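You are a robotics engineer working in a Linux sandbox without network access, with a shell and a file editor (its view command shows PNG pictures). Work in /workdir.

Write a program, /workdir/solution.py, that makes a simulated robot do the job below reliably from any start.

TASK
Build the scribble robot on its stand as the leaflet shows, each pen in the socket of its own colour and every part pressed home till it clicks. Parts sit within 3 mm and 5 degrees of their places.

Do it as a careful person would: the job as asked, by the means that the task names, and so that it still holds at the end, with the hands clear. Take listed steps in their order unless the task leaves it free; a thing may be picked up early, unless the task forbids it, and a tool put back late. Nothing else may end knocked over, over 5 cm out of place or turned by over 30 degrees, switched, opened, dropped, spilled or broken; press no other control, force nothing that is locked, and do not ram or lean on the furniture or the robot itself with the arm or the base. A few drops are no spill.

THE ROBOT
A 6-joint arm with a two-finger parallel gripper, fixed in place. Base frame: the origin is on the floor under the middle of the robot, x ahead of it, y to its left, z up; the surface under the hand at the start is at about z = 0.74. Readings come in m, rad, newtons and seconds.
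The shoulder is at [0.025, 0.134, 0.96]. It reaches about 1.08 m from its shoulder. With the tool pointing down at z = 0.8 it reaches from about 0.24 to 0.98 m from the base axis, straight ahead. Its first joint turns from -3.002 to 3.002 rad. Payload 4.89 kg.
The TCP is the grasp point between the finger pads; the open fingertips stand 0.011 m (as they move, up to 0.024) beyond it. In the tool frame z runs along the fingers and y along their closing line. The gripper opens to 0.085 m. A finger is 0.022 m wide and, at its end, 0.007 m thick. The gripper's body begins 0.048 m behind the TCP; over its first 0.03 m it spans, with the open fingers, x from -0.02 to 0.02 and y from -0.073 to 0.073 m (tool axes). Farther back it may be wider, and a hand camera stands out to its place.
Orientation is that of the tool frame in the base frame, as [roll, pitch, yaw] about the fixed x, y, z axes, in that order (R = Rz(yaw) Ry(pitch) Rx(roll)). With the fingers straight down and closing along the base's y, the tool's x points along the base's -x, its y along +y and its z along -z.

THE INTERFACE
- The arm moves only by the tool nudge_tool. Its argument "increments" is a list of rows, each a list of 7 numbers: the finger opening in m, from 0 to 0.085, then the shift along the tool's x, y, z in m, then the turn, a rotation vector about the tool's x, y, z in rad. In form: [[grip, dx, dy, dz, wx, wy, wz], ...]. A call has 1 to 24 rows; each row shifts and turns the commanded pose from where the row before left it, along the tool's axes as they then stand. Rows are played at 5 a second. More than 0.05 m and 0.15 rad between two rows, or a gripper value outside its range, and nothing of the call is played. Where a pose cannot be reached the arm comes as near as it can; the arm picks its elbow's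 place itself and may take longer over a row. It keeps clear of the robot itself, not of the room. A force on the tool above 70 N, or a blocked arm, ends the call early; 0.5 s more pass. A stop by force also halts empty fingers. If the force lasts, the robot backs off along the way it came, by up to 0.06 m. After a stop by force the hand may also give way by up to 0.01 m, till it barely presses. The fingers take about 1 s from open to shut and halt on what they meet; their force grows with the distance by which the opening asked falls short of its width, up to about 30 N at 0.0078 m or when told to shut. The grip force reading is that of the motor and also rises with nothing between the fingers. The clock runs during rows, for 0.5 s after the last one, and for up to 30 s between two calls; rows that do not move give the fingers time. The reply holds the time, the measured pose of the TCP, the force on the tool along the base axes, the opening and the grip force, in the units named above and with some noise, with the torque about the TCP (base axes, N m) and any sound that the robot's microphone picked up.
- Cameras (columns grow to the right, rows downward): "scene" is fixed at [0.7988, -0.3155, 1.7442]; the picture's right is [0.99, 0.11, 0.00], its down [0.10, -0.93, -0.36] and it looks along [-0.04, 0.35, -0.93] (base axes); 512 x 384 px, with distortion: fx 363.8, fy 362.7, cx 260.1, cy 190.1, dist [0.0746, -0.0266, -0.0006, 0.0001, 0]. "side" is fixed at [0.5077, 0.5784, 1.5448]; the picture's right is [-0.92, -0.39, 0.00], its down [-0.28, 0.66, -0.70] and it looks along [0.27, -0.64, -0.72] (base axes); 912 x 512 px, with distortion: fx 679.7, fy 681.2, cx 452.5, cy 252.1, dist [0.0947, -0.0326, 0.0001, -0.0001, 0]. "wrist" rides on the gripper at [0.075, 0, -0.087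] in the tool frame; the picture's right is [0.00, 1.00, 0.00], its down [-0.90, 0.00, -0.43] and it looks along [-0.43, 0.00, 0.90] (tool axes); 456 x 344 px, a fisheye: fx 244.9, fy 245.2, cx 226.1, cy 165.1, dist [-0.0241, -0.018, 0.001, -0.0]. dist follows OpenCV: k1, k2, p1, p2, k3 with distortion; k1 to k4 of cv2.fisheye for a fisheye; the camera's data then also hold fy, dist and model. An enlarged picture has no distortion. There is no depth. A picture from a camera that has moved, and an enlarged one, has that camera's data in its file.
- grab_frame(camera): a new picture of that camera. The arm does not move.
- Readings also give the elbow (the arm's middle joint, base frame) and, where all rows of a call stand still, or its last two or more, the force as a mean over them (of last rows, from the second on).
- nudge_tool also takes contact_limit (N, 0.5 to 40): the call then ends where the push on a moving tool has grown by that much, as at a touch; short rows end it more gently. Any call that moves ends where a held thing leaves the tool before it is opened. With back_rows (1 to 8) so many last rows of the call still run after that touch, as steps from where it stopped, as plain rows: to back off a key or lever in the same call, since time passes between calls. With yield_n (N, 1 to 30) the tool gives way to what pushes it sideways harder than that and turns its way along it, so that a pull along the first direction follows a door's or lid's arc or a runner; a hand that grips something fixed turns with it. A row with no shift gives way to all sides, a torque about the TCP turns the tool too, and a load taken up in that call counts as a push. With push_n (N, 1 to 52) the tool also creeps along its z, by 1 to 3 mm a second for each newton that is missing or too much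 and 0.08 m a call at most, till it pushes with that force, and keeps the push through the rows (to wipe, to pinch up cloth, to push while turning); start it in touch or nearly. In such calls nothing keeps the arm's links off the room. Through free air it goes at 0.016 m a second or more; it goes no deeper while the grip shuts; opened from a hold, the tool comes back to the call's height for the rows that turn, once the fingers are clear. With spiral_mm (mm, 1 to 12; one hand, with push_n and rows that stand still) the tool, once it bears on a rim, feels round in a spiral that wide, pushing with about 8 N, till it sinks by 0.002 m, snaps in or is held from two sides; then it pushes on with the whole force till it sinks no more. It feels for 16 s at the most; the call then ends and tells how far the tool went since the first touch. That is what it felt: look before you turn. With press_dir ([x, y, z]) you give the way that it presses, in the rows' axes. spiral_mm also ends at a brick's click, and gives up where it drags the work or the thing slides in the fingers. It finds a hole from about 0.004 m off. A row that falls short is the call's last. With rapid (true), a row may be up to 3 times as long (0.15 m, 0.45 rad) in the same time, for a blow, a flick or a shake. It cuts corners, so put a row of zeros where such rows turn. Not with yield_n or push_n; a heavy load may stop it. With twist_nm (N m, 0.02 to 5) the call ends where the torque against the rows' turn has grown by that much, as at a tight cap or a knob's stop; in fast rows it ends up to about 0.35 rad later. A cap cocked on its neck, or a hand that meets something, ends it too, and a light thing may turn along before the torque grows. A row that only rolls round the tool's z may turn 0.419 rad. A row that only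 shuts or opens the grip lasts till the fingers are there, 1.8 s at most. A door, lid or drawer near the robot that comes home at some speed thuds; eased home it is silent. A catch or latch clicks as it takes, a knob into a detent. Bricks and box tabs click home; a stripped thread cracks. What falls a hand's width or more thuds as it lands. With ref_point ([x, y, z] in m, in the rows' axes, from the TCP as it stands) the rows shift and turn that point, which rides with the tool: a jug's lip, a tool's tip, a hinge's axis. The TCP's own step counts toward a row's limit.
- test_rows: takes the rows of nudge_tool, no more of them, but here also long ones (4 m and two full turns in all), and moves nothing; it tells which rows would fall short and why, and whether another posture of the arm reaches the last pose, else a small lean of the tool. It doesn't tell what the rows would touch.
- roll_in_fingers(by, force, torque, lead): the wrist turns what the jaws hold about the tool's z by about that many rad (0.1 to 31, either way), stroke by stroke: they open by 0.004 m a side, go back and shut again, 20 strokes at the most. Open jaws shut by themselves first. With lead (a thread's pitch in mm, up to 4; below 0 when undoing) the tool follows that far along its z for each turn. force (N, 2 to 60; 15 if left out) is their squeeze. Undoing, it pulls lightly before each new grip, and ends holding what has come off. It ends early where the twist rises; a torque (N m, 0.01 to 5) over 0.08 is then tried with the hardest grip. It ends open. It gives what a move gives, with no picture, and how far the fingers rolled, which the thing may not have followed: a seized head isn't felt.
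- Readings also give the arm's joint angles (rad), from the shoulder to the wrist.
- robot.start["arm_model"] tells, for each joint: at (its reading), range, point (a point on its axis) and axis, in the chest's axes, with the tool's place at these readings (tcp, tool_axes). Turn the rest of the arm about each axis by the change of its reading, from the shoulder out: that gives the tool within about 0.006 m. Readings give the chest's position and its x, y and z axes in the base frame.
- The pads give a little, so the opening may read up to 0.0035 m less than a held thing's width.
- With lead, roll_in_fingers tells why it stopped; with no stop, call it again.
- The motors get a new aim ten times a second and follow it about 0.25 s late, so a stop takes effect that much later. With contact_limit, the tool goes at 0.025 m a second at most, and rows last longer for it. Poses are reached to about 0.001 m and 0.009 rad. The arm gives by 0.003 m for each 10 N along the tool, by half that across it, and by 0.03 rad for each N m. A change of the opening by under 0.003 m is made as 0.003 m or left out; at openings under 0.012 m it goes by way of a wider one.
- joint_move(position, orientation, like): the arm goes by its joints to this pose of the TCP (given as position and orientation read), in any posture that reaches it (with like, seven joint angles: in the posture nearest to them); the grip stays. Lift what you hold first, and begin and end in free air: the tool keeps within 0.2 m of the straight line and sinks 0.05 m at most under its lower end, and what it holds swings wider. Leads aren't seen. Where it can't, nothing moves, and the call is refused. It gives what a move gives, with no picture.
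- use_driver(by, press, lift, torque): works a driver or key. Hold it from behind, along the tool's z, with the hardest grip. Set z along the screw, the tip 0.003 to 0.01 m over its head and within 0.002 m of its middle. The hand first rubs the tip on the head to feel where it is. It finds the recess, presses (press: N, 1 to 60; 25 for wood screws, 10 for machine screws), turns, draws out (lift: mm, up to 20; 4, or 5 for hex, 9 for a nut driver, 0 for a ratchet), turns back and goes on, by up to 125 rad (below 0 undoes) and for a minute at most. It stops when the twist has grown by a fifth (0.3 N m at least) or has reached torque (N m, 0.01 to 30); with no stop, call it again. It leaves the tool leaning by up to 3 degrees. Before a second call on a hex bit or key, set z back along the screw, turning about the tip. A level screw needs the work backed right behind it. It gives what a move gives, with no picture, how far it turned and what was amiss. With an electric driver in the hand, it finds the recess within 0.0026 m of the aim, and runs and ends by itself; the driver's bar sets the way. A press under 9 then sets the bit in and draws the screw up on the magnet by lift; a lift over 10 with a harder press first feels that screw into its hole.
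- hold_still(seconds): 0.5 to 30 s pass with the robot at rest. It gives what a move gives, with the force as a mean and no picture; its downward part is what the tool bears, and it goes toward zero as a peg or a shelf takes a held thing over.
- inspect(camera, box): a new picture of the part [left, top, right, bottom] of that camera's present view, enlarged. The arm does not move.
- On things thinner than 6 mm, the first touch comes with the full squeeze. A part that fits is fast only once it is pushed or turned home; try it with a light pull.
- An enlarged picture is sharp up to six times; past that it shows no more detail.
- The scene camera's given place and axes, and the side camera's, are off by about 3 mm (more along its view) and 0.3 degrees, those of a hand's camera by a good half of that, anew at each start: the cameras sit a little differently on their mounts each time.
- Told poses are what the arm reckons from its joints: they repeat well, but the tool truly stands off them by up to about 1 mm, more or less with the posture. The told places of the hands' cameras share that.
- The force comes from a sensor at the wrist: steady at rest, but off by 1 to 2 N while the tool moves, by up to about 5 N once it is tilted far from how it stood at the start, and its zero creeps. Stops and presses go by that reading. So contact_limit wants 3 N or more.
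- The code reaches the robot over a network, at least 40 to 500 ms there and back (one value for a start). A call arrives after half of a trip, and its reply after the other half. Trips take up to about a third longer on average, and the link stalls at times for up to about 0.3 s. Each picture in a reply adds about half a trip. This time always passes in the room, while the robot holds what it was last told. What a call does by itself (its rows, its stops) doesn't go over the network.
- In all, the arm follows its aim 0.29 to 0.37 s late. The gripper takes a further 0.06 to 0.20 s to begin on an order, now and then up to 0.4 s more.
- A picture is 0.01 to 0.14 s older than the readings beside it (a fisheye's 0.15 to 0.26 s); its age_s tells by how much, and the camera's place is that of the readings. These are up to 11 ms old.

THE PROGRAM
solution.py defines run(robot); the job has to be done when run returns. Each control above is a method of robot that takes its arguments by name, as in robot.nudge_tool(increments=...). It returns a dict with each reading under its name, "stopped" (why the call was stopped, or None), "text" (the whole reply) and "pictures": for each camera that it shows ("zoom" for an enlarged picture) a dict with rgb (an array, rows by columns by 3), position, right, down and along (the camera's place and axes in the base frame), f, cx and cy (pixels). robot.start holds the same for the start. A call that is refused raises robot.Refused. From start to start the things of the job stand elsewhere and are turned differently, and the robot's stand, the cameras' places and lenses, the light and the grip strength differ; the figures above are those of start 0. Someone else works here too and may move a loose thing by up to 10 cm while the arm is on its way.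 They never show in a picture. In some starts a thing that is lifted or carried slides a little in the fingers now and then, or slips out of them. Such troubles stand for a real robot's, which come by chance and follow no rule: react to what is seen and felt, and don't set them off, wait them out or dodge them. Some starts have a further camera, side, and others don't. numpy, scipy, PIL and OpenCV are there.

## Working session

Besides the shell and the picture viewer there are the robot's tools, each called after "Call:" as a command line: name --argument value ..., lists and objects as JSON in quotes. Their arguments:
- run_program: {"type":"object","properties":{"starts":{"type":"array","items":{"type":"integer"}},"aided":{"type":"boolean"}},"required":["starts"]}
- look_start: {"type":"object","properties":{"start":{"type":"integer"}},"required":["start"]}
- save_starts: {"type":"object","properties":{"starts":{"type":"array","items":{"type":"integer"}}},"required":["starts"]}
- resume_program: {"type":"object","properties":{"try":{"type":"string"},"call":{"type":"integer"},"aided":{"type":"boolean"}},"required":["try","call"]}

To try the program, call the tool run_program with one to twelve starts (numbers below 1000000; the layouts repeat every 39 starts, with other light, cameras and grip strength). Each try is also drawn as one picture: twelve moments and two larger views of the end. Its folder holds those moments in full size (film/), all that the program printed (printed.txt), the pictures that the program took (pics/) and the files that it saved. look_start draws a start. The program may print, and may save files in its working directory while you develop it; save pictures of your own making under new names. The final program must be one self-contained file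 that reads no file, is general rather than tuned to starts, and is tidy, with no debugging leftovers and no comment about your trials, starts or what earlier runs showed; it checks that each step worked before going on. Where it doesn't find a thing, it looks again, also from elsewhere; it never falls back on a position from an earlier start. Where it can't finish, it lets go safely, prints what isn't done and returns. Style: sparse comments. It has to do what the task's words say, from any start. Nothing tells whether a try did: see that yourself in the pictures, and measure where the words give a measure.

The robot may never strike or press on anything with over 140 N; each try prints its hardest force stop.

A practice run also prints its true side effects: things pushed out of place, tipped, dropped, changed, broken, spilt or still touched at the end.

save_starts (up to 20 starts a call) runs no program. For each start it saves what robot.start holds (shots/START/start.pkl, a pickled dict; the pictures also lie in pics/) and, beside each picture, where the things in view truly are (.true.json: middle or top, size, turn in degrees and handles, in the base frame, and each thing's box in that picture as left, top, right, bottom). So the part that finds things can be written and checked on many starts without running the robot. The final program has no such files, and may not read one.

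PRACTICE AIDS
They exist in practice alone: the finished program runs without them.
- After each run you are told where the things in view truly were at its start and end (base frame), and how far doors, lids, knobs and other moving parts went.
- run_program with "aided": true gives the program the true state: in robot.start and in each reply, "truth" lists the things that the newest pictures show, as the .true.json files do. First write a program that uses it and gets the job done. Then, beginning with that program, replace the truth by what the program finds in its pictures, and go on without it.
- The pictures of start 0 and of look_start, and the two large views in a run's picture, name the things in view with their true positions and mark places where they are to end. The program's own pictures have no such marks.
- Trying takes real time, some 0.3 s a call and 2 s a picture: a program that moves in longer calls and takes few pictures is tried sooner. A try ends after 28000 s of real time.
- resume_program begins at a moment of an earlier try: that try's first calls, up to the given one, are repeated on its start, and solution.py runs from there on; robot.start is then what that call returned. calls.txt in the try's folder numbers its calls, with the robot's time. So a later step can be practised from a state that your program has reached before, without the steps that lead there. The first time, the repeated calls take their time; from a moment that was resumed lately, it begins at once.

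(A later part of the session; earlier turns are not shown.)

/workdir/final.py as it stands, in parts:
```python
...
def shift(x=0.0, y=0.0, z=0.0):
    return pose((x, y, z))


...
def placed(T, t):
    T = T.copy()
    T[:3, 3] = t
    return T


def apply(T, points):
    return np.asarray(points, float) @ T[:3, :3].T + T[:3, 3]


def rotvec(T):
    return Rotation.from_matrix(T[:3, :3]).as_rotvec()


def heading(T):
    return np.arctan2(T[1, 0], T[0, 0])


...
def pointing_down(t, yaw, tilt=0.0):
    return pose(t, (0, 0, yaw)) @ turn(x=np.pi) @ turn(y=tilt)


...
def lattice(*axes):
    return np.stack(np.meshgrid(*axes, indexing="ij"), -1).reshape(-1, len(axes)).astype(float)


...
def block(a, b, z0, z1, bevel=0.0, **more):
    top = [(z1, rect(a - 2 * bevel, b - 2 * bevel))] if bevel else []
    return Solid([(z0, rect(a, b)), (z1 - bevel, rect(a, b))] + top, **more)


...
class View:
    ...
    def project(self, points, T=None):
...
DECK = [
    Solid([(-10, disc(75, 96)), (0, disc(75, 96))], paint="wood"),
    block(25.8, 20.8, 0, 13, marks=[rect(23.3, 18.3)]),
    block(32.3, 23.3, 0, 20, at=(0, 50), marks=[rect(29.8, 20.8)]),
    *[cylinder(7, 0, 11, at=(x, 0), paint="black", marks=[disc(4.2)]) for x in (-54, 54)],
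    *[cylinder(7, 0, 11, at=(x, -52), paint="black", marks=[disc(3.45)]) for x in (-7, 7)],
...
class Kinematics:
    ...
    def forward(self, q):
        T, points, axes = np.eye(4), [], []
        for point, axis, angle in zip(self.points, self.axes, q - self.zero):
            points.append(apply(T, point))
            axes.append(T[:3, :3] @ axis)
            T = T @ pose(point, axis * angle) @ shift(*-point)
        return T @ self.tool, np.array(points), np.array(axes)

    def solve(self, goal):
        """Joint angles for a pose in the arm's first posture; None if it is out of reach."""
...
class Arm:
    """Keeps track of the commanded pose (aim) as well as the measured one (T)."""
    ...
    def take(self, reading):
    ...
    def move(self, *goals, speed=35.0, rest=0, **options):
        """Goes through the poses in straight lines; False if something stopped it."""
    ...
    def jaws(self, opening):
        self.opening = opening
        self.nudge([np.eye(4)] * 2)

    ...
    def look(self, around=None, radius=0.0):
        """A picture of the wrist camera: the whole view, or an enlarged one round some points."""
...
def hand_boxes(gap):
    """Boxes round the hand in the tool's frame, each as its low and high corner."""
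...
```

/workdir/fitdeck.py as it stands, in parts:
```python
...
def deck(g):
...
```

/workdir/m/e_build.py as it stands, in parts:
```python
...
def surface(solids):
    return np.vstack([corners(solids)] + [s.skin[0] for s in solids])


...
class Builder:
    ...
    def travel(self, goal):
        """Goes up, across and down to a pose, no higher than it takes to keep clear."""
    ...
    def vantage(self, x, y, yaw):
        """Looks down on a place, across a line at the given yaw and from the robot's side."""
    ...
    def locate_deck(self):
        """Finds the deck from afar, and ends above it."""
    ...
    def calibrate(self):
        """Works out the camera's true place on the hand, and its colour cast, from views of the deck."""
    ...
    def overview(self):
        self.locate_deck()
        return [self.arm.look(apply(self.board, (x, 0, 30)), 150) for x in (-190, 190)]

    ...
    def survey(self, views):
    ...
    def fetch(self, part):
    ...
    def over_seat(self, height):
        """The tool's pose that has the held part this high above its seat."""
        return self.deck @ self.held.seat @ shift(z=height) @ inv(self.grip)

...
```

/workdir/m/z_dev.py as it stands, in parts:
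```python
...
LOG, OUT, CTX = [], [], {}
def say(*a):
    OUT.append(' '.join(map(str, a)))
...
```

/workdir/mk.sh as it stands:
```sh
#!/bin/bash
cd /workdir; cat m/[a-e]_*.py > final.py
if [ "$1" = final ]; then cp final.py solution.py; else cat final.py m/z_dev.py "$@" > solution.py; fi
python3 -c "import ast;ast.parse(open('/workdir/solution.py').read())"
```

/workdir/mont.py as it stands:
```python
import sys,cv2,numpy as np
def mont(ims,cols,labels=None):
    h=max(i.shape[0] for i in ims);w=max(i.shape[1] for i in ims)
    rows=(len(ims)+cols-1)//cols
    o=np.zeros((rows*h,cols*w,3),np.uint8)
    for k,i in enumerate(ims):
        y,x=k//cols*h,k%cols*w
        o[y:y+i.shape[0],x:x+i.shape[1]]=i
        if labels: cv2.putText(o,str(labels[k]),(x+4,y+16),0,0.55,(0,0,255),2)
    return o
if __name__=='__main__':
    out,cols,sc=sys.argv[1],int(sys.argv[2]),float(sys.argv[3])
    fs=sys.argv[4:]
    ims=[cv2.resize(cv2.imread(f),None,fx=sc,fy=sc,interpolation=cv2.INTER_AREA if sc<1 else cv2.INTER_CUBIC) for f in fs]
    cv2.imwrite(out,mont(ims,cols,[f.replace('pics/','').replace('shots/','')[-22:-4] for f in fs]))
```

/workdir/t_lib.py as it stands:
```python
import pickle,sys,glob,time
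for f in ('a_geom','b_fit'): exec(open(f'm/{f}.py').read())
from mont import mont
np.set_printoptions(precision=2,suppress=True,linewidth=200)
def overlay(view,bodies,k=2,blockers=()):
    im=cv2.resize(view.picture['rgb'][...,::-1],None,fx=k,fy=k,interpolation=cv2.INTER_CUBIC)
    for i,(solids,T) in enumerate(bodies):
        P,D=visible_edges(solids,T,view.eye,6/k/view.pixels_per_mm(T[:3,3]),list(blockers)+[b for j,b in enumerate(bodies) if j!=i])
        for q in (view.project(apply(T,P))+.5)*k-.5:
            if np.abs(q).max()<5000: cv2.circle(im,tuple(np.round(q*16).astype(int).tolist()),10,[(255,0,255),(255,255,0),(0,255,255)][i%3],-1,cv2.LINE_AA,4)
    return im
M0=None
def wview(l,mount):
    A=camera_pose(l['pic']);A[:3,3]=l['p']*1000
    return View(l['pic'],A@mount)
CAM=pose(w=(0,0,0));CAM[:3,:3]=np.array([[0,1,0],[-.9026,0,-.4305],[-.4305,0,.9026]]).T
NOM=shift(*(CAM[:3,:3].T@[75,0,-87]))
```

```bash
cd /workdir; grep -H '!SLID\|!STOP' runs/018_*/trace.txt | cut -c1-230; for s in 1 9; do grep -A1 'survey\|fetch motor' runs/018_start$s/trace.txt | head -6; done; grep -B8 '!! TROUBLE' runs/018_start8/trace.txt runs/018_start28/trace.txt -h| cut -c1-250; grep -c "^    t[0-9]* 4 " runs/018_*/trace.txt; grep -H "^    t[0-9]* 6 " runs/018_*/trace.txt | cut -c1-150
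```

```text
runs/018_start28/trace.txt:  #32 grip 0.68/0.52 0.71/0.62 d [-1.04  0.84 -2.14] [-0.1 -1.3 -0. ] !SLID first lamp
runs/018_start28/trace.txt:    t294 [-161.86   20.54  121.37] [-0.3 -0.   0.3] F [0.0, 0.0, -0.5] gap 0.0 heard: thud !STOP stopped in row 9: the held thing left the tool; the commanded pose is now the measured one
runs/018_start3/trace.txt:  #38 grip 0.67/0.59 0.68/0.60 d [-0.98 -0.03 -1.58] [-0.1 -0.9 -0. ] !SLID first lamp
runs/018_start3/trace.txt:  #47 grip 0.67/0.58 0.68/0.56 d [-0.96 -0.01 -1.6 ] [-0.1 -0.9 -0. ] !SLID second lamp
runs/018_start6/trace.txt:  #39 grip 0.65/0.54 0.66/0.66 d [-1.15 -1.01 -2.36] [-0.3 -1.9 -0.1] !SLID second lamp
runs/018_start6/trace.txt:  #41 grip 0.67/0.55 0.68/0.63 d [ 0.88 -0.03  1.58] [-0.2  1.8 -0. ] !SLID second lamp
runs/018_start7/trace.txt:  #48 grip 0.58/0.31 0.78/0.92 d [ -0.12  -0.05 -10.83] [-0.7  3.9  0. ] !SLID battery
runs/018_start8/trace.txt:  #13 grip 0.54/0.38 0.81/0.87 d [-0.39  0.02 -2.96] [-0.5  0.4 -0.2] !SLID motor
runs/018_start8/trace.txt:    t322 12 [-202.96   67.19   37.42] [-0.   0.  -0.3] F [-0.2, 0.0, 0.3] gap 0.0 !STOP stopped in row 2: the held thing left the tool; the commanded pose is now the measured one
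== survey t23
    motor [241.06  13.58   0.  ] [0. 0. 0.]
--
== fetch motor t23
  #10 motor sc 0.55 sh 0.19  d [-0.06 -0.04  0.  ] [-0.  0. -1.]  on board [236.41  14.38   0.  ] [-0.   0.   7.6]
== survey t20
    motor [-265.58   45.2     0.  ] [  0.   0. -15.]
--
== fetch motor t20
  #10 motor sc 0.20 sh 0.02  d [-0.11 -0.17 -0.  ] [ 0.  -0.  -0.4]  on board [-265.59   45.99   -0.  ] [  0.   -0.  -32.5]
    t306 13 [ 0.55 -0.08  0.66] [-0.  -0.3 -0.1] F [0.2, 0.0, -0.5] gap 15.9 heard: snap touch
    t308 [ 0.55 -0.19  0.86] [-0.1 -0.3 -0.2] F [0.1, 0.4, 0.4] gap 28.4 
  #72 blue pen sc 0.76 sh 0.92  d [0.14 0.07 0.  ] [ 0. -0. -0.]  on board [ 41.43 -32.06   0.3 ] [-0.1  0.2  0.3]
== fetch red pen t309
  #73 red pen sc 0.84 sh 0.98  d [-0.47 -0.17 -0.01] [-0.1  0.2 -0. ]  on board [-245.17   34.1    -0.01] [-0.1  0.2 -0. ]
    t317 5  F [-0.4, 0.1, 0.9] gap 30.5 
  #74 grip 0.71/0.90 0.79/0.90 d [ 0.13  0.28 -0.83] [-0. -0.  0.] 
    t322 12 [-202.96   67.19   37.42] [-0.   0.  -0.3] F [-0.2, 0.0, 0.3] gap 0.0 !STOP stopped in row 2: the held thing left the tool; the commanded pose is now the measured one
!! TROUBLE in fetch it did not come out of its holder
--
  #60 purple pen sc 0.81 sh 0.90  d [ 0.16 -0.01 -0.  ] [ 0. -0. -0.]  on board [-40.44  53.52   0.82] [-0.2  0.  -0.8]
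== fetch green pen t276
  #61 green pen sc 0.83 sh 0.96  d [-0.18 -0.26 -0.02] [-0.2  0.2 -0. ]  on board [-244.99   94.36   -0.02] [-0.2  0.2 -0. ]
    t285 5  F [-0.1, -0.1, -0.1] gap 30.4 
  #62 grip 0.71/0.81 0.76/0.76 d [-0.01  0.93 -0.6 ] [-0.4  0.1  0. ] 
    t290 12 [-289.53   38.28   49.82] [-0.3  0.2  0.8] F [0.3, -0.3, -0.5] gap 16.1 
== insert green pen t290
    t294 [-161.86   20.54  121.37] [-0.3 -0.   0.3] F [0.0, 0.0, -0.5] gap 0.0 heard: thud !STOP stopped in row 9: the held thing left the tool; the commanded pose is now the measured one
!! TROUBLE in insert the arm was stopped on its way
runs/018_start0/trace.txt:10
runs/018_start1/trace.txt:0
runs/018_start10/trace.txt:10
runs/018_start11/trace.txt:11
runs/018_start2/trace.txt:10
runs/018_start28/trace.txt:8
runs/018_start3/trace.txt:14
runs/018_start4/trace.txt:10
runs/018_start6/trace.txt:10
runs/018_start7/trace.txt:10
runs/018_start8/trace.txt:9
runs/018_start9/trace.txt:0
runs/018_start0/trace.txt:    t120 6 [0.62 0.05 1.74] [-0.  -0.1  0.3] F [-0.4, 0.4, 0.4] gap 14.1 
runs/018_start10/trace.txt:    t68 6 [0.26 0.04 0.16] [ 0.   0.  -0.1] F [1.2, 0.2, 0.1] gap 11.9 
runs/018_start10/trace.txt:    t116 6 [ 0.14 -0.24  1.72] [-0. -0.  0.] F [-0.2, 0.3, 0.7] gap 13.9 
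runs/018_start10/trace.txt:    t141 6 [ 0.31 -0.04  1.8 ] [ 0.  -0.4  0.3] F [-0.4, 0.2, 0.4] gap 13.9 
runs/018_start11/trace.txt:    t75 6 [-0.09 -0.2   1.04] [-0.  -0.2 -0. ] F [0.1, -0.4, 2.7] gap 11.9 
runs/018_start11/trace.txt:    t153 6 [ 0.26 -0.05  7.54] [ 0.2 -0.2 -0.2] F [-0.1, -0.1, 1.1] gap 13.9 touch
runs/018_start2/trace.txt:    t71 6 [ 0.04 -0.36  1.21] [0.3 0.  0.2] F [-0.3, -0.5, 2.9] gap 12.0 
runs/018_start2/trace.txt:    t154 6 [-0.3   0.3   1.39] [0.  0.1 0.2] F [0.4, -0.1, 0.2] gap 14.0 
runs/018_start28/trace.txt:    t88 6 [ 0.47 -0.02  0.41] [-0.  -0.2  0.1] F [-1.3, -2.5, 0.7] gap 12.1 
runs/018_start28/trace.txt:    t192 6 [-0.09  0.26  6.85] [-0.1  0.1  0.1] F [0.1, 1.1, -0.6] gap 14.1 touch
runs/018_start28/trace.txt:    t203 6 [-0.27  0.12  0.31] [-0.1 -0.2  0.1] F [0.0, 0.6, -0.2] gap 14.1 
runs/018_start3/trace.txt:    t70 6 [ 0.28 -0.06  1.03] [-0.1 -0.  -0.1] F [-0.4, 0.1, 1.2] gap 12.0 
runs/018_start3/trace.txt:    t120 6 [ 0.28 -0.18  7.23] [ 0.  -0.1 -0. ] F [-0.2, -0.1, 0.2] gap 13.9 touch
runs/018_start3/trace.txt:    t126 6 [-0.02 -0.2   0.58] [ 0.1 -0.  -0. ] F [-0.3, -0.5, -0.3] gap 13.9 
runs/018_start3/trace.txt:    t151 6 [0.41 0.01 7.25] [ 0.  -0.4  0.2] F [-0.3, -0.2, 0.2] gap 13.9 touch
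runs/018_start3/trace.txt:    t161 6 [0.61 0.23 6.33] [ 0.1 -0.2  0.1] F [-0.2, -0.2, 0.0] gap 13.9 touch
runs/018_start3/trace.txt:    t168 6 [ 0.16 -0.39  6.44] [0.  0.1 0.2] F [-0.2, 0.4, 0.0] gap 13.9 touch
runs/018_start3/trace.txt:    t174 6 [-0.35 -0.03  5.75] [-0.   0.2  0.2] F [0.2, -0.2, 0.0] gap 13.9 touch
runs/018_start4/trace.txt:    t88 6 [0.86 0.36 1.92] [0.1 0.1 0. ] F [-0.1, 0.3, 0.3] gap 16.0 
runs/018_start4/trace.txt:    t143 6 [ 0.23 -0.29  2.09] [-0.2 -0.2 -0.2] F [-0.2, 0.6, 1.4] gap 14.0 
runs/018_start6/trace.txt:    t52 6 [0.29 0.3  5.02] [-0.   0.1 -0.1] F [-0.3, -0.2, -0.1] gap 14.7 
runs/018_start6/trace.txt:    t79 6 [0.04 0.09 1.25] [-0.2 -0.2  0. ] F [-0.3, 0.1, 1.9] gap 12.0 
runs/018_start7/trace.txt:    t78 6 [-0.56  0.4  -0.25] [-0.2 -0.1 -0.1] F [-0.2, 0.1, 0.1] gap 12.1 
runs/018_start7/trace.txt:    t166 6 [-0.38  0.15  1.97] [ 0.   0.  -0.2] F [0.4, 0.3, 0.0] gap 13.9 
runs/018_start8/trace.txt:    t144 6 [0.53 0.04 0.94] [ 0.2 -0.2 -0. ] F [0.1, 0.4, -1.1] gap 14.0 
```

View /workdir/runs/018_start28/film.png

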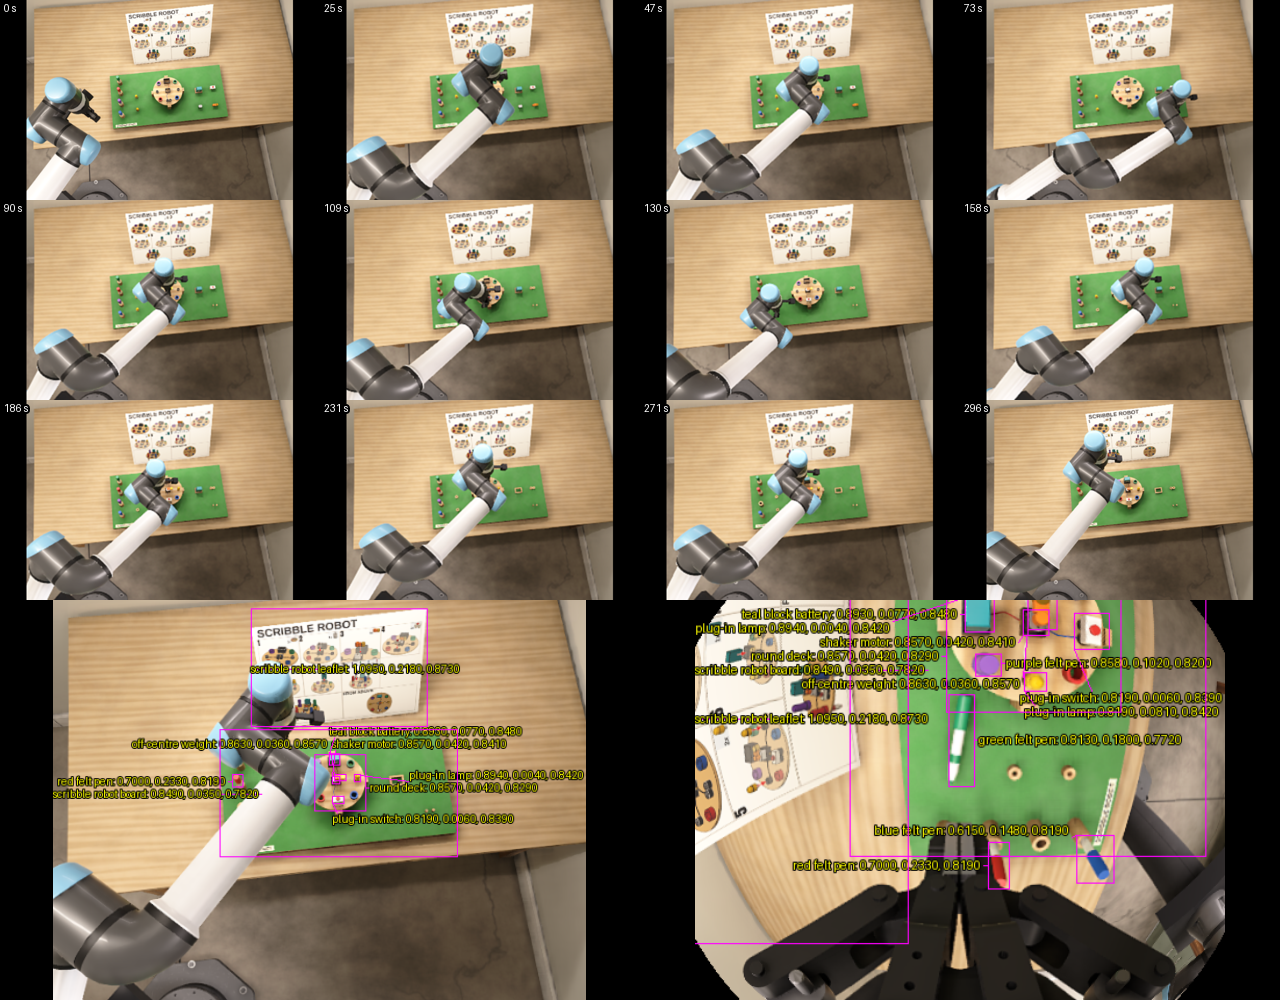

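```bash
cd /workdir && cat > m/y_drop.py <<'E'
RNG=np.random.default_rng(int(time.time()*1e3)%100000)
_nudge2=Arm.nudge
def nudge2(self,steps,**o):
    if CTX.get('drop') and len(steps)>5 and not o:
        CTX['drop']=False
        k=int(RNG.integers(0,max(1,len(steps)-4)))
        rows=[[(0 if i<k else (self.gap+10)/1000),*(S[:3,3]/1000).tolist(),*rotvec(S).tolist()] for i,S in enumerate(steps)]
        self.take(self.robot.nudge_tool(increments=rows));say('  DROPPED at row',k,'of',len(steps))
        self.take(self.robot.nudge_tool(increments=[[(self.gap+10)/1000]+[0]*6]*2))
        self.aim=self.T
        return False
    return _nudge2(self,steps,**o)
Arm.nudge=nudge2
E
cat > m/x_drops.py <<'E'
def _run(robot):
    global RNG
    RNG=np.random.default_rng(int(np.sum(robot.start['pictures']['scene']['rgb'])))
    b=Builder(robot);arm=b.arm
    b.locate_deck();b.calibrate();b.survey(b.overview())
    b.holders=[apply(inv(b.board)@p.T,surface(p.kind.holder)) for p in b.parts if p.kind.holder and p.T is not None]
    b.parts[0].T=b.board@shift(160,-80,0);b.parts[2].T=b.board@shift(240,15,0)
    def tiles():
        arm.opening=85.
        b.vantage(*b.deck[:2,3],heading(b.board))
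        for x in (-240,-80,80,240):
            for y in (-80,80): arm.look(apply(b.board,(x,y,20)),90);LOG[-1]['tag']='tile'
    tiles()
    for p in b.parts:
        try:
            b.fetch(p);CTX['drop']=True;b.travel(b.over_seat(p.kind.depth+20))
        except Trouble: pass
        b.held=None;p.T=None;arm.opening=85.;arm.move(placed(arm.aim,[*arm.aim[:2,3],960]))
    tiles()
    arm.jaws(85);tr=CTX['r']['truth'];say(tr[0])
    for t in tr:
        if 'deck' in t['name'] or 'board' in t['name'] or 'leaf' in t['name']: continue
        c=np.array(t['middle'])*1000;say(t['name'],apply(inv(b.board),c))
        if c[2]<700: continue
        for yaw,tilt in ((heading(b.board)-np.pi/2,.3),(heading(b.board),-.1)):
            g=pointing_down(c,yaw,tilt)@shift(5,0,-135)
            if arm.kinematics.solve(g) is None: continue
            arm.move(placed(arm.aim,[*arm.aim[:2,3],930]),placed(g,[*g[:2,3],930]),g,rest=2)
            arm.look(c,70 if 'pen' in t['name'] else 40);LOG[-1].update(tag='close',name=t['name'],c=c)
E
./mk.sh m/y_drop.py m/x_drops.py
```

```text
(no output)
```

Call:
run_program --starts '[1,9,12,13]' --aided true

```text
start 1: the program ran to its end; ended at 230 s after 139 calls; force stops 0; side effects: none; picture: runs/019_start1/film.png
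truly, at the start (base frame, m): red felt pen middle [0.594, 0.198, 0.819], turned -45.0 degrees; blue felt pen middle [0.51, 0.113, 0.819], turned -45.0 degrees; green felt pen middle [0.637, 0.24, 0.819], turned -45.0 degrees; purple felt pen middle [0.552, 0.155, 0.819], turned -45.0 degrees; shaker motor middle [0.799, -0.17, 0.782], turned -45.0 degrees; off-centre weight middle [0.855, -0.226, 0.781], turned -45.0 degrees; teal block battery middle [0.866, -0.11, 0.789], turned -45.0 degrees; plug-in switch middle [0.923, -0.159, 0.78], turned -45.0 degrees; plug-in lamp middle [0.583, 0.074, 0.783], turned -45.0 degrees; plug-in lamp middle [0.633, 0.124, 0.783], turned -45.0 degrees; round deck middle [0.75, 0.007, 0.829], turned -45.0 degrees; scribble robot board middle [0.742, 0.0, 0.782], turned -45.0 degrees
truly, at the end (base frame, m): red felt pen middle [0.682, 0.033, 0.772], turned 19.0 degrees; blue felt pen middle [0.508, 0.114, 0.819], turned -34.0 degrees; green felt pen middle [0.636, 0.239, 0.819], turned -44.0 degrees; purple felt pen middle [0.65, 0.223, 0.772], turned 134.0 degrees; shaker motor middle [0.798, -0.169, 0.782], turned -45.0 degrees; off-centre weight middle [0.799, -0.127, 0.771], turned -45.0 degrees; teal block battery middle [0.851, -0.073, 0.789], turned -45.0 degrees; plug-in switch middle [0.878, -0.153, 0.773], turned -45.0 degrees; plug-in lamp middle [0.533, 0.037, 0.772], turned -25.0 degrees; plug-in lamp middle [0.632, 0.124, 0.783], turned -42.0 degrees; round deck middle [0.75, 0.007, 0.829], turned -45.0 degrees; scribble robot board middle [0.742, 0.0, 0.782], turned -45.0 degrees; scribble robot leaflet middle [0.957, 0.244, 0.873], turned -58.0 degrees
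['middle'])*1000;say(t['name'],apply(inv(b.board),c))
               ~^^^^^^^^^^
KeyError: 'middle'

[] slid 1 snaps 0

start 9: the program ran to its end; ended at 199 s after 139 calls; force stops 0; side effects: none; picture: runs/019_start9/film.png
truly, at the start (base frame, m): red felt pen middle [0.594, 0.269, 0.819], turned -45.0 degrees; blue felt pen middle [0.51, 0.184, 0.819], turned -45.0 degrees; green felt pen middle [0.637, 0.311, 0.819], turned -45.0 degrees; purple felt pen middle [0.552, 0.226, 0.819], turned -45.0 degrees; shaker motor middle [0.799, -0.099, 0.782], turned -45.0 degrees; off-centre weight middle [0.855, -0.155, 0.781], turned -45.0 degrees; teal block battery middle [0.866, -0.039, 0.789], turned -45.0 degrees; plug-in switch middle [0.923, -0.088, 0.78], turned -45.0 degrees; plug-in lamp middle [0.583, 0.145, 0.783], turned -45.0 degrees; plug-in lamp middle [0.633, 0.194, 0.783], turned -45.0 degrees; round deck middle [0.75, 0.078, 0.829], turned -45.0 degrees
truly, at the end (base frame, m): red felt pen middle [0.597, 0.15, 0.772], turned -144.0 degrees; blue felt pen middle [0.734, 0.03, 0.843], turned -115.0 degrees; green felt pen middle [0.637, 0.311, 0.819], turned -44.0 degrees; purple felt pen middle [0.552, 0.226, 0.819], turned -45.0 degrees; shaker motor middle [0.8, -0.099, 0.782], turned -45.0 degrees; off-centre weight middle [0.793, -0.016, 0.771], turned -54.0 degrees; teal block battery middle [0.858, 0.036, 0.774], turned -39.0 degrees; plug-in switch middle [0.85, -0.109, 0.773], turned -45.0 degrees; plug-in lamp middle [0.672, 0.171, 0.772], turned 87.0 degrees; plug-in lamp middle [0.595, 0.085, 0.772], turned -117.0 degrees; round deck middle [0.75, 0.078, 0.829], turned -45.0 degrees; scribble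 robot board middle [0.742, 0.071, 0.782], turned -45.0 degrees; scribble robot leaflet middle [0.958, 0.296, 0.873], turned -31.0 degrees
['middle'])*1000;say(t['name'],apply(inv(b.board),c))
               ~^^^^^^^^^^
KeyError: 'middle'

[] slid 0 snaps 0

start 12: the program ran to its end; ended at 192 s after 139 calls; force stops 0; side effects: bot pen blue on the floor; picture: runs/019_start12/film.png
truly, at the start (base frame, m): red felt pen middle [0.63, 0.092, 0.819], turned -45.0 degrees; blue felt pen middle [0.545, 0.007, 0.819], turned -45.0 degrees; green felt pen middle [0.672, 0.134, 0.819], turned -45.0 degrees; purple felt pen middle [0.587, 0.049, 0.819], turned -45.0 degrees; shaker motor middle [0.834, -0.276, 0.782], turned -45.0 degrees; off-centre weight middle [0.89, -0.332, 0.781], turned -45.0 degrees; teal block battery middle [0.902, -0.216, 0.789], turned -45.0 degrees; plug-in switch middle [0.958, -0.265, 0.78], turned -45.0 degrees; plug-in lamp middle [0.619, -0.032, 0.783], turned -45.0 degrees; plug-in lamp middle [0.668, 0.018, 0.783], turned -45.0 degrees
truly, at the end (base frame, m): red felt pen middle [0.623, -0.045, 0.772], turned -96.0 degrees; blue felt pen middle [0.638, -0.385, 0.007], turned 25.0 degrees; green felt pen middle [0.748, 0.028, 0.772], turned 24.0 degrees; purple felt pen middle [0.703, 0.203, 0.764], turned -34.0 degrees; shaker motor middle [0.816, -0.208, 0.782], turned -45.0 degrees; off-centre weight middle [0.9, -0.308, 0.771], turned -38.0 degrees; teal block battery middle [0.869, -0.14, 0.774], turned -4.0 degrees; plug-in switch middle [0.954, -0.262, 0.789], turned -45.0 degrees; plug-in lamp middle [0.618, -0.032, 0.783], turned -45.0 degrees; plug-in lamp middle [0.714, -0.025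, 0.772], turned -131.0 degrees; round deck middle [0.785, -0.099, 0.829], turned -45.0 degrees; scribble robot board middle [0.778, -0.106, 0.782], turned -45.0 degrees; scribble robot leaflet middle [0.975, 0.157, 0.873], turned -61.0 degrees
['middle'])*1000;say(t['name'],apply(inv(b.board),c))
               ~^^^^^^^^^^
KeyError: 'middle'

[] slid 0 snaps 0

start 13: the program ran to its end; ended at 223 s after 139 calls; force stops 0; side effects: bot switch on the floor; picture: runs/019_start13/film.png
truly, at the start (base frame, m): red felt pen middle [0.63, 0.092, 0.819], turned -45.0 degrees; blue felt pen middle [0.545, 0.007, 0.819], turned -45.0 degrees; green felt pen middle [0.672, 0.134, 0.819], turned -45.0 degrees; purple felt pen middle [0.587, 0.049, 0.819], turned -45.0 degrees; shaker motor middle [0.834, -0.276, 0.782], turned -45.0 degrees; off-centre weight middle [0.89, -0.332, 0.781], turned -45.0 degrees; teal block battery middle [0.902, -0.216, 0.789], turned -45.0 degrees; plug-in switch middle [0.958, -0.265, 0.78], turned -45.0 degrees; plug-in lamp middle [0.619, -0.032, 0.783], turned -45.0 degrees; plug-in lamp middle [0.668, 0.018, 0.783], turned -45.0 degrees
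truly, at the end (base frame, m): red felt pen middle [0.63, 0.092, 0.819], turned -45.0 degrees; blue felt pen middle [0.714, -0.05, 0.772], turned -165.0 degrees; green felt pen middle [0.673, 0.134, 0.819], turned -79.0 degrees; purple felt pen middle [0.642, -0.04, 0.772], turned 135.0 degrees; shaker motor middle [0.824, -0.166, 0.782], turned -146.0 degrees; off-centre weight middle [0.813, -0.184, 0.771], turned -36.0 degrees; teal block battery middle [0.863, -0.162, 0.774], turned -18.0 degrees; plug-in switch middle [0.615, -0.801, 0.013], turned -163.0 degrees; plug-in lamp middle [0.603, -0.046, 0.772], turned 81.0 degrees; plug-in lamp middle [0.71, 0.006, 0.772], turned 10.0 degrees; round deck middle [0.785, -0.099, 0.829], turned -45.0 degrees; scribble robot board middle [0.778, -0.106, 0.782], turned -45.0 degrees; scribble robot leaflet middle [0.97, 0.085, 0.873], turned -44.0 degrees
['middle'])*1000;say(t['name'],apply(inv(b.board),c))
               ~^^^^^^^^^^
KeyError: 'middle'

[] slid 2 snaps 0
```

```bash
cd /workdir && python3 - <<'E'
exec(open('t_lib.py').read())
ims=[]
for s in (1,9,12,13):
    L=[l for l in pickle.load(open(f'runs/019_start{s}/log.pkl','rb')) if l['tag']=='vantage']
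    ims.append(cv2.resize(L[-1]['pic']['rgb'][130:,:,::-1],None,fx=2,fy=2,interpolation=cv2.INTER_CUBIC))
print(L[-1]['truth'][0])
L=[l for l in pickle.load(open(f'runs/019_start9/log.pkl','rb')) if l['tag']=='tile']
a=np.vstack([np.hstack(ims[:2]),np.hstack(ims[2:])]);b=mont([L[i]['pic']['rgb'][...,::-1].copy() for i in (12,10,14,13)],4)
cv2.imwrite('v/a.png',np.vstack([a,b]))
E
```

```text
{'name': 'red felt pen', 'centre': [0.63, 0.092, 0.819], 'size': [0.016, 0.016, 0.108], 'yaw': -45.0, 'tilt': 2, 'foot_top_z': [0.765, 0.873]}
```

View /workdir/v/a.png

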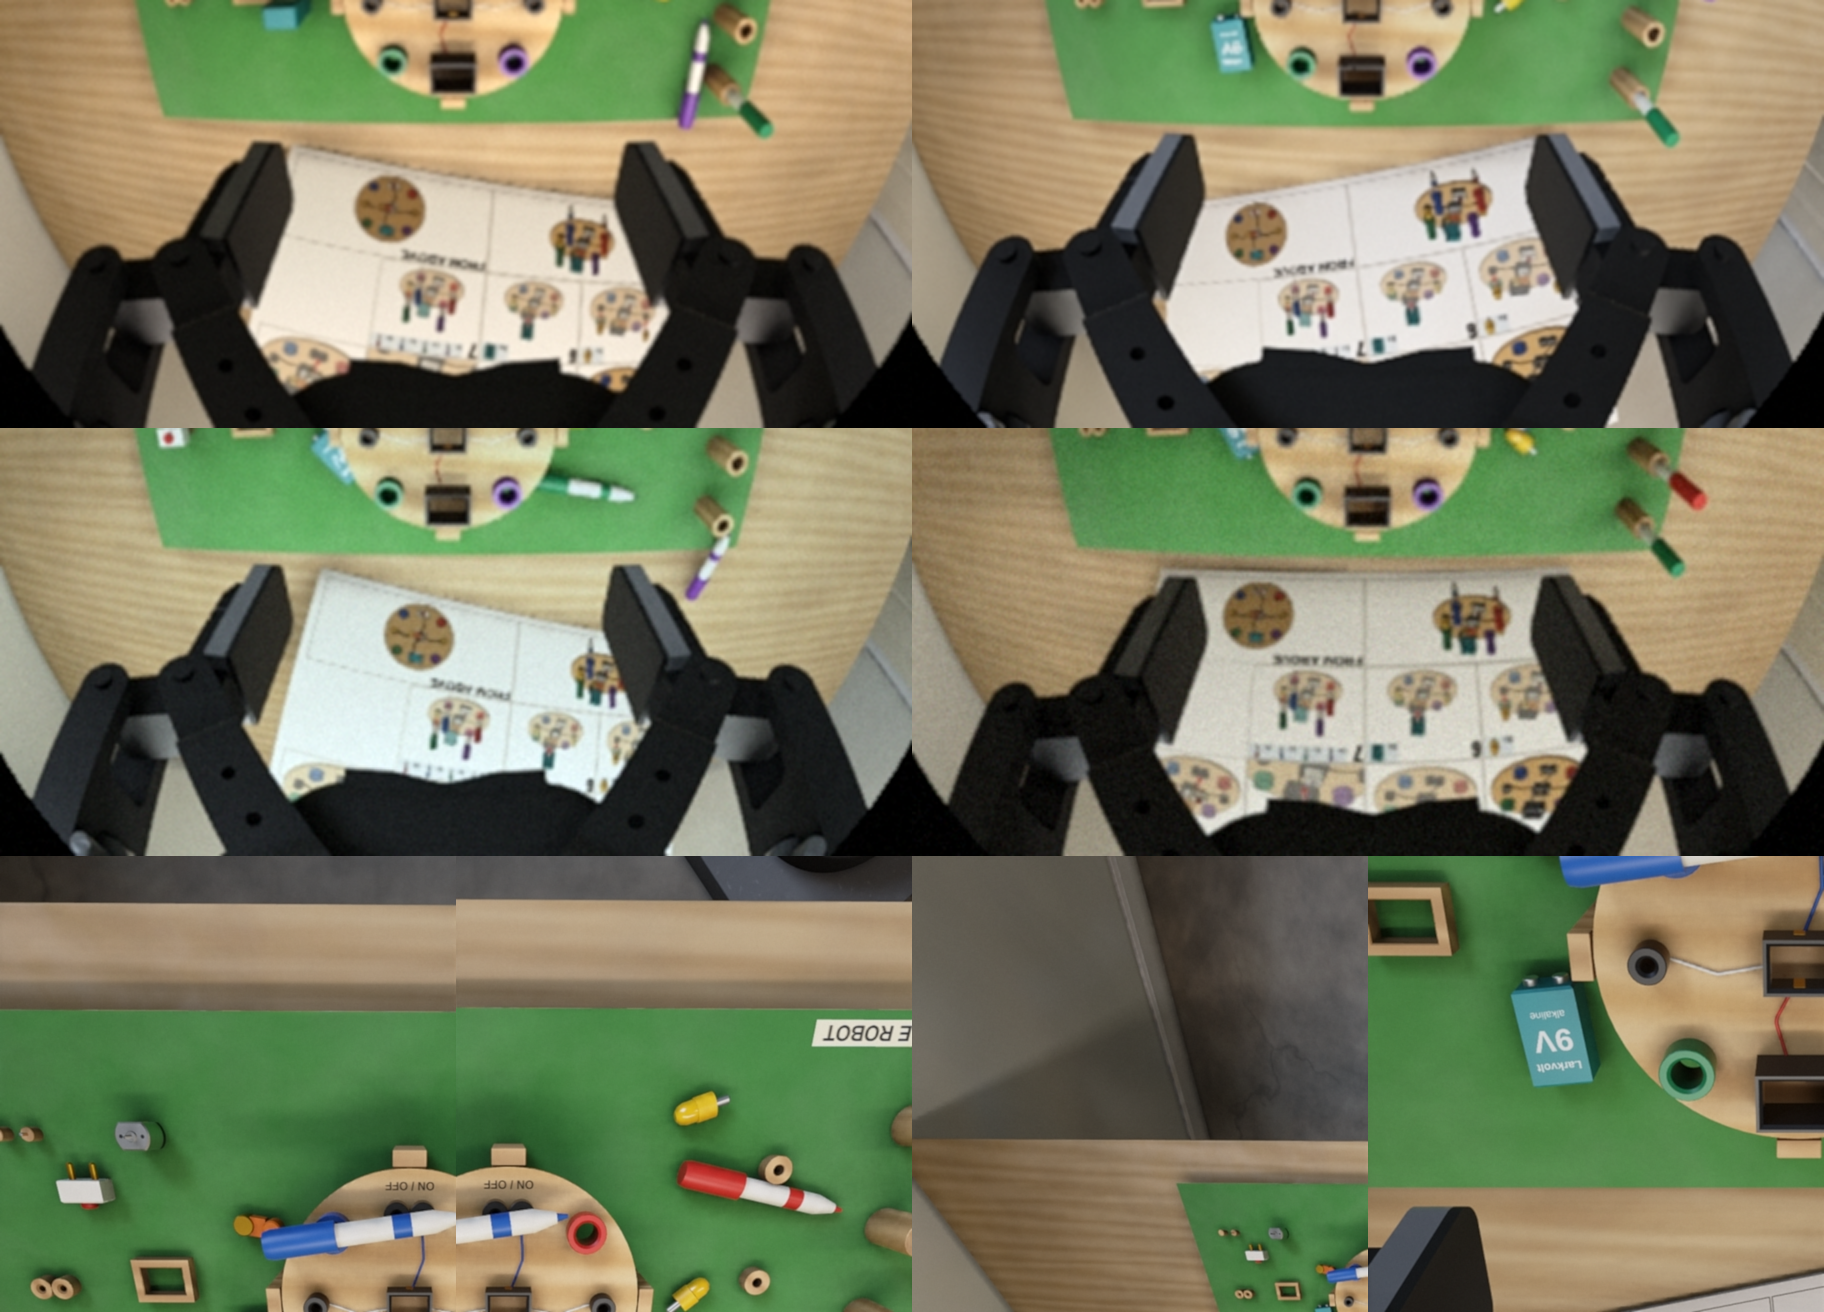

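```bash
cd /workdir && python3 - <<'E'
exec(open('final.py').read());import pickle,time
np.set_printoptions(precision=1,suppress=True,linewidth=200)
s=pickle.load(open('shots/0/start.pkl','rb'));k=Kinematics(s)
T,P,A=k.forward(k.zero);print(apply(inv(T),P));print(A@T[:3,:3]);print(k.limits)
t=time.time();k.solve(pointing_down((800,0,850),-.8,.5));print(time.time()-t)
t=time.time();k.solve(pointing_down((1200,0,850),-.8,.5));print(time.time()-t)
exec(open('t_lib.py').read())
L=pickle.load(open('runs/015_start4/log.pkl','rb'))
ims=[]
for l in L[55:57]:
    v=View(l['pic'],l['T']);im=v.picture['rgb'][...,::-1].copy()
    for lo,hi in hand_boxes(l['gap']):
        C=lattice(*zip(lo,hi));q=v.project(apply(l['tool'],C))
        for i in range(8):
            for j in range(i):
                if (C[i]!=C[j]).sum()==1: cv2.line(im,tuple(q[i].astype(int).tolist()),tuple(q[j].astype(int).tolist()),(255,0,255),1)
    ims.append(im[:,150:760])
L=pickle.load(open('runs/018_start0/log.pkl','rb'));l=L[3];v=View(l['pic'],l['T'])
legs=[block(*((25,20) if y==0 else (20,25)),-59,-3,at=(x,y)) for x,y in((72.5,0),(-72.5,0),(0,72.5),(0,-72.5))]
ims.append(cv2.resize(overlay(v,[(DECK+legs,l['fits'][0][2])],2),(514,514)))
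cv2.imwrite('v/a.png',np.hstack(ims))
E
```

```text
[[ 475.8 -260.8  124.5]
 [ 510.3 -127.2  124.4]
 [ 440.7 -244.8 -298.9]
 [  65.2 -147.9 -241.9]
 [  96.9  -24.9 -242. ]
 [   0.1    0.1 -142. ]]
[[-0.  -0.  -1. ]
 [ 0.2  1.  -0. ]
 [ 0.2  1.  -0. ]
 [-0.2 -1.   0. ]
 [ 1.  -0.2  0. ]
 [-0.   0.   1. ]]
[[-3.  -1.7  0.  -1.2 -3.  -3.1]
 [ 3.   2.   2.9  4.8  3.   3.1]]
0.002086162567138672
0.009585857391357422
```

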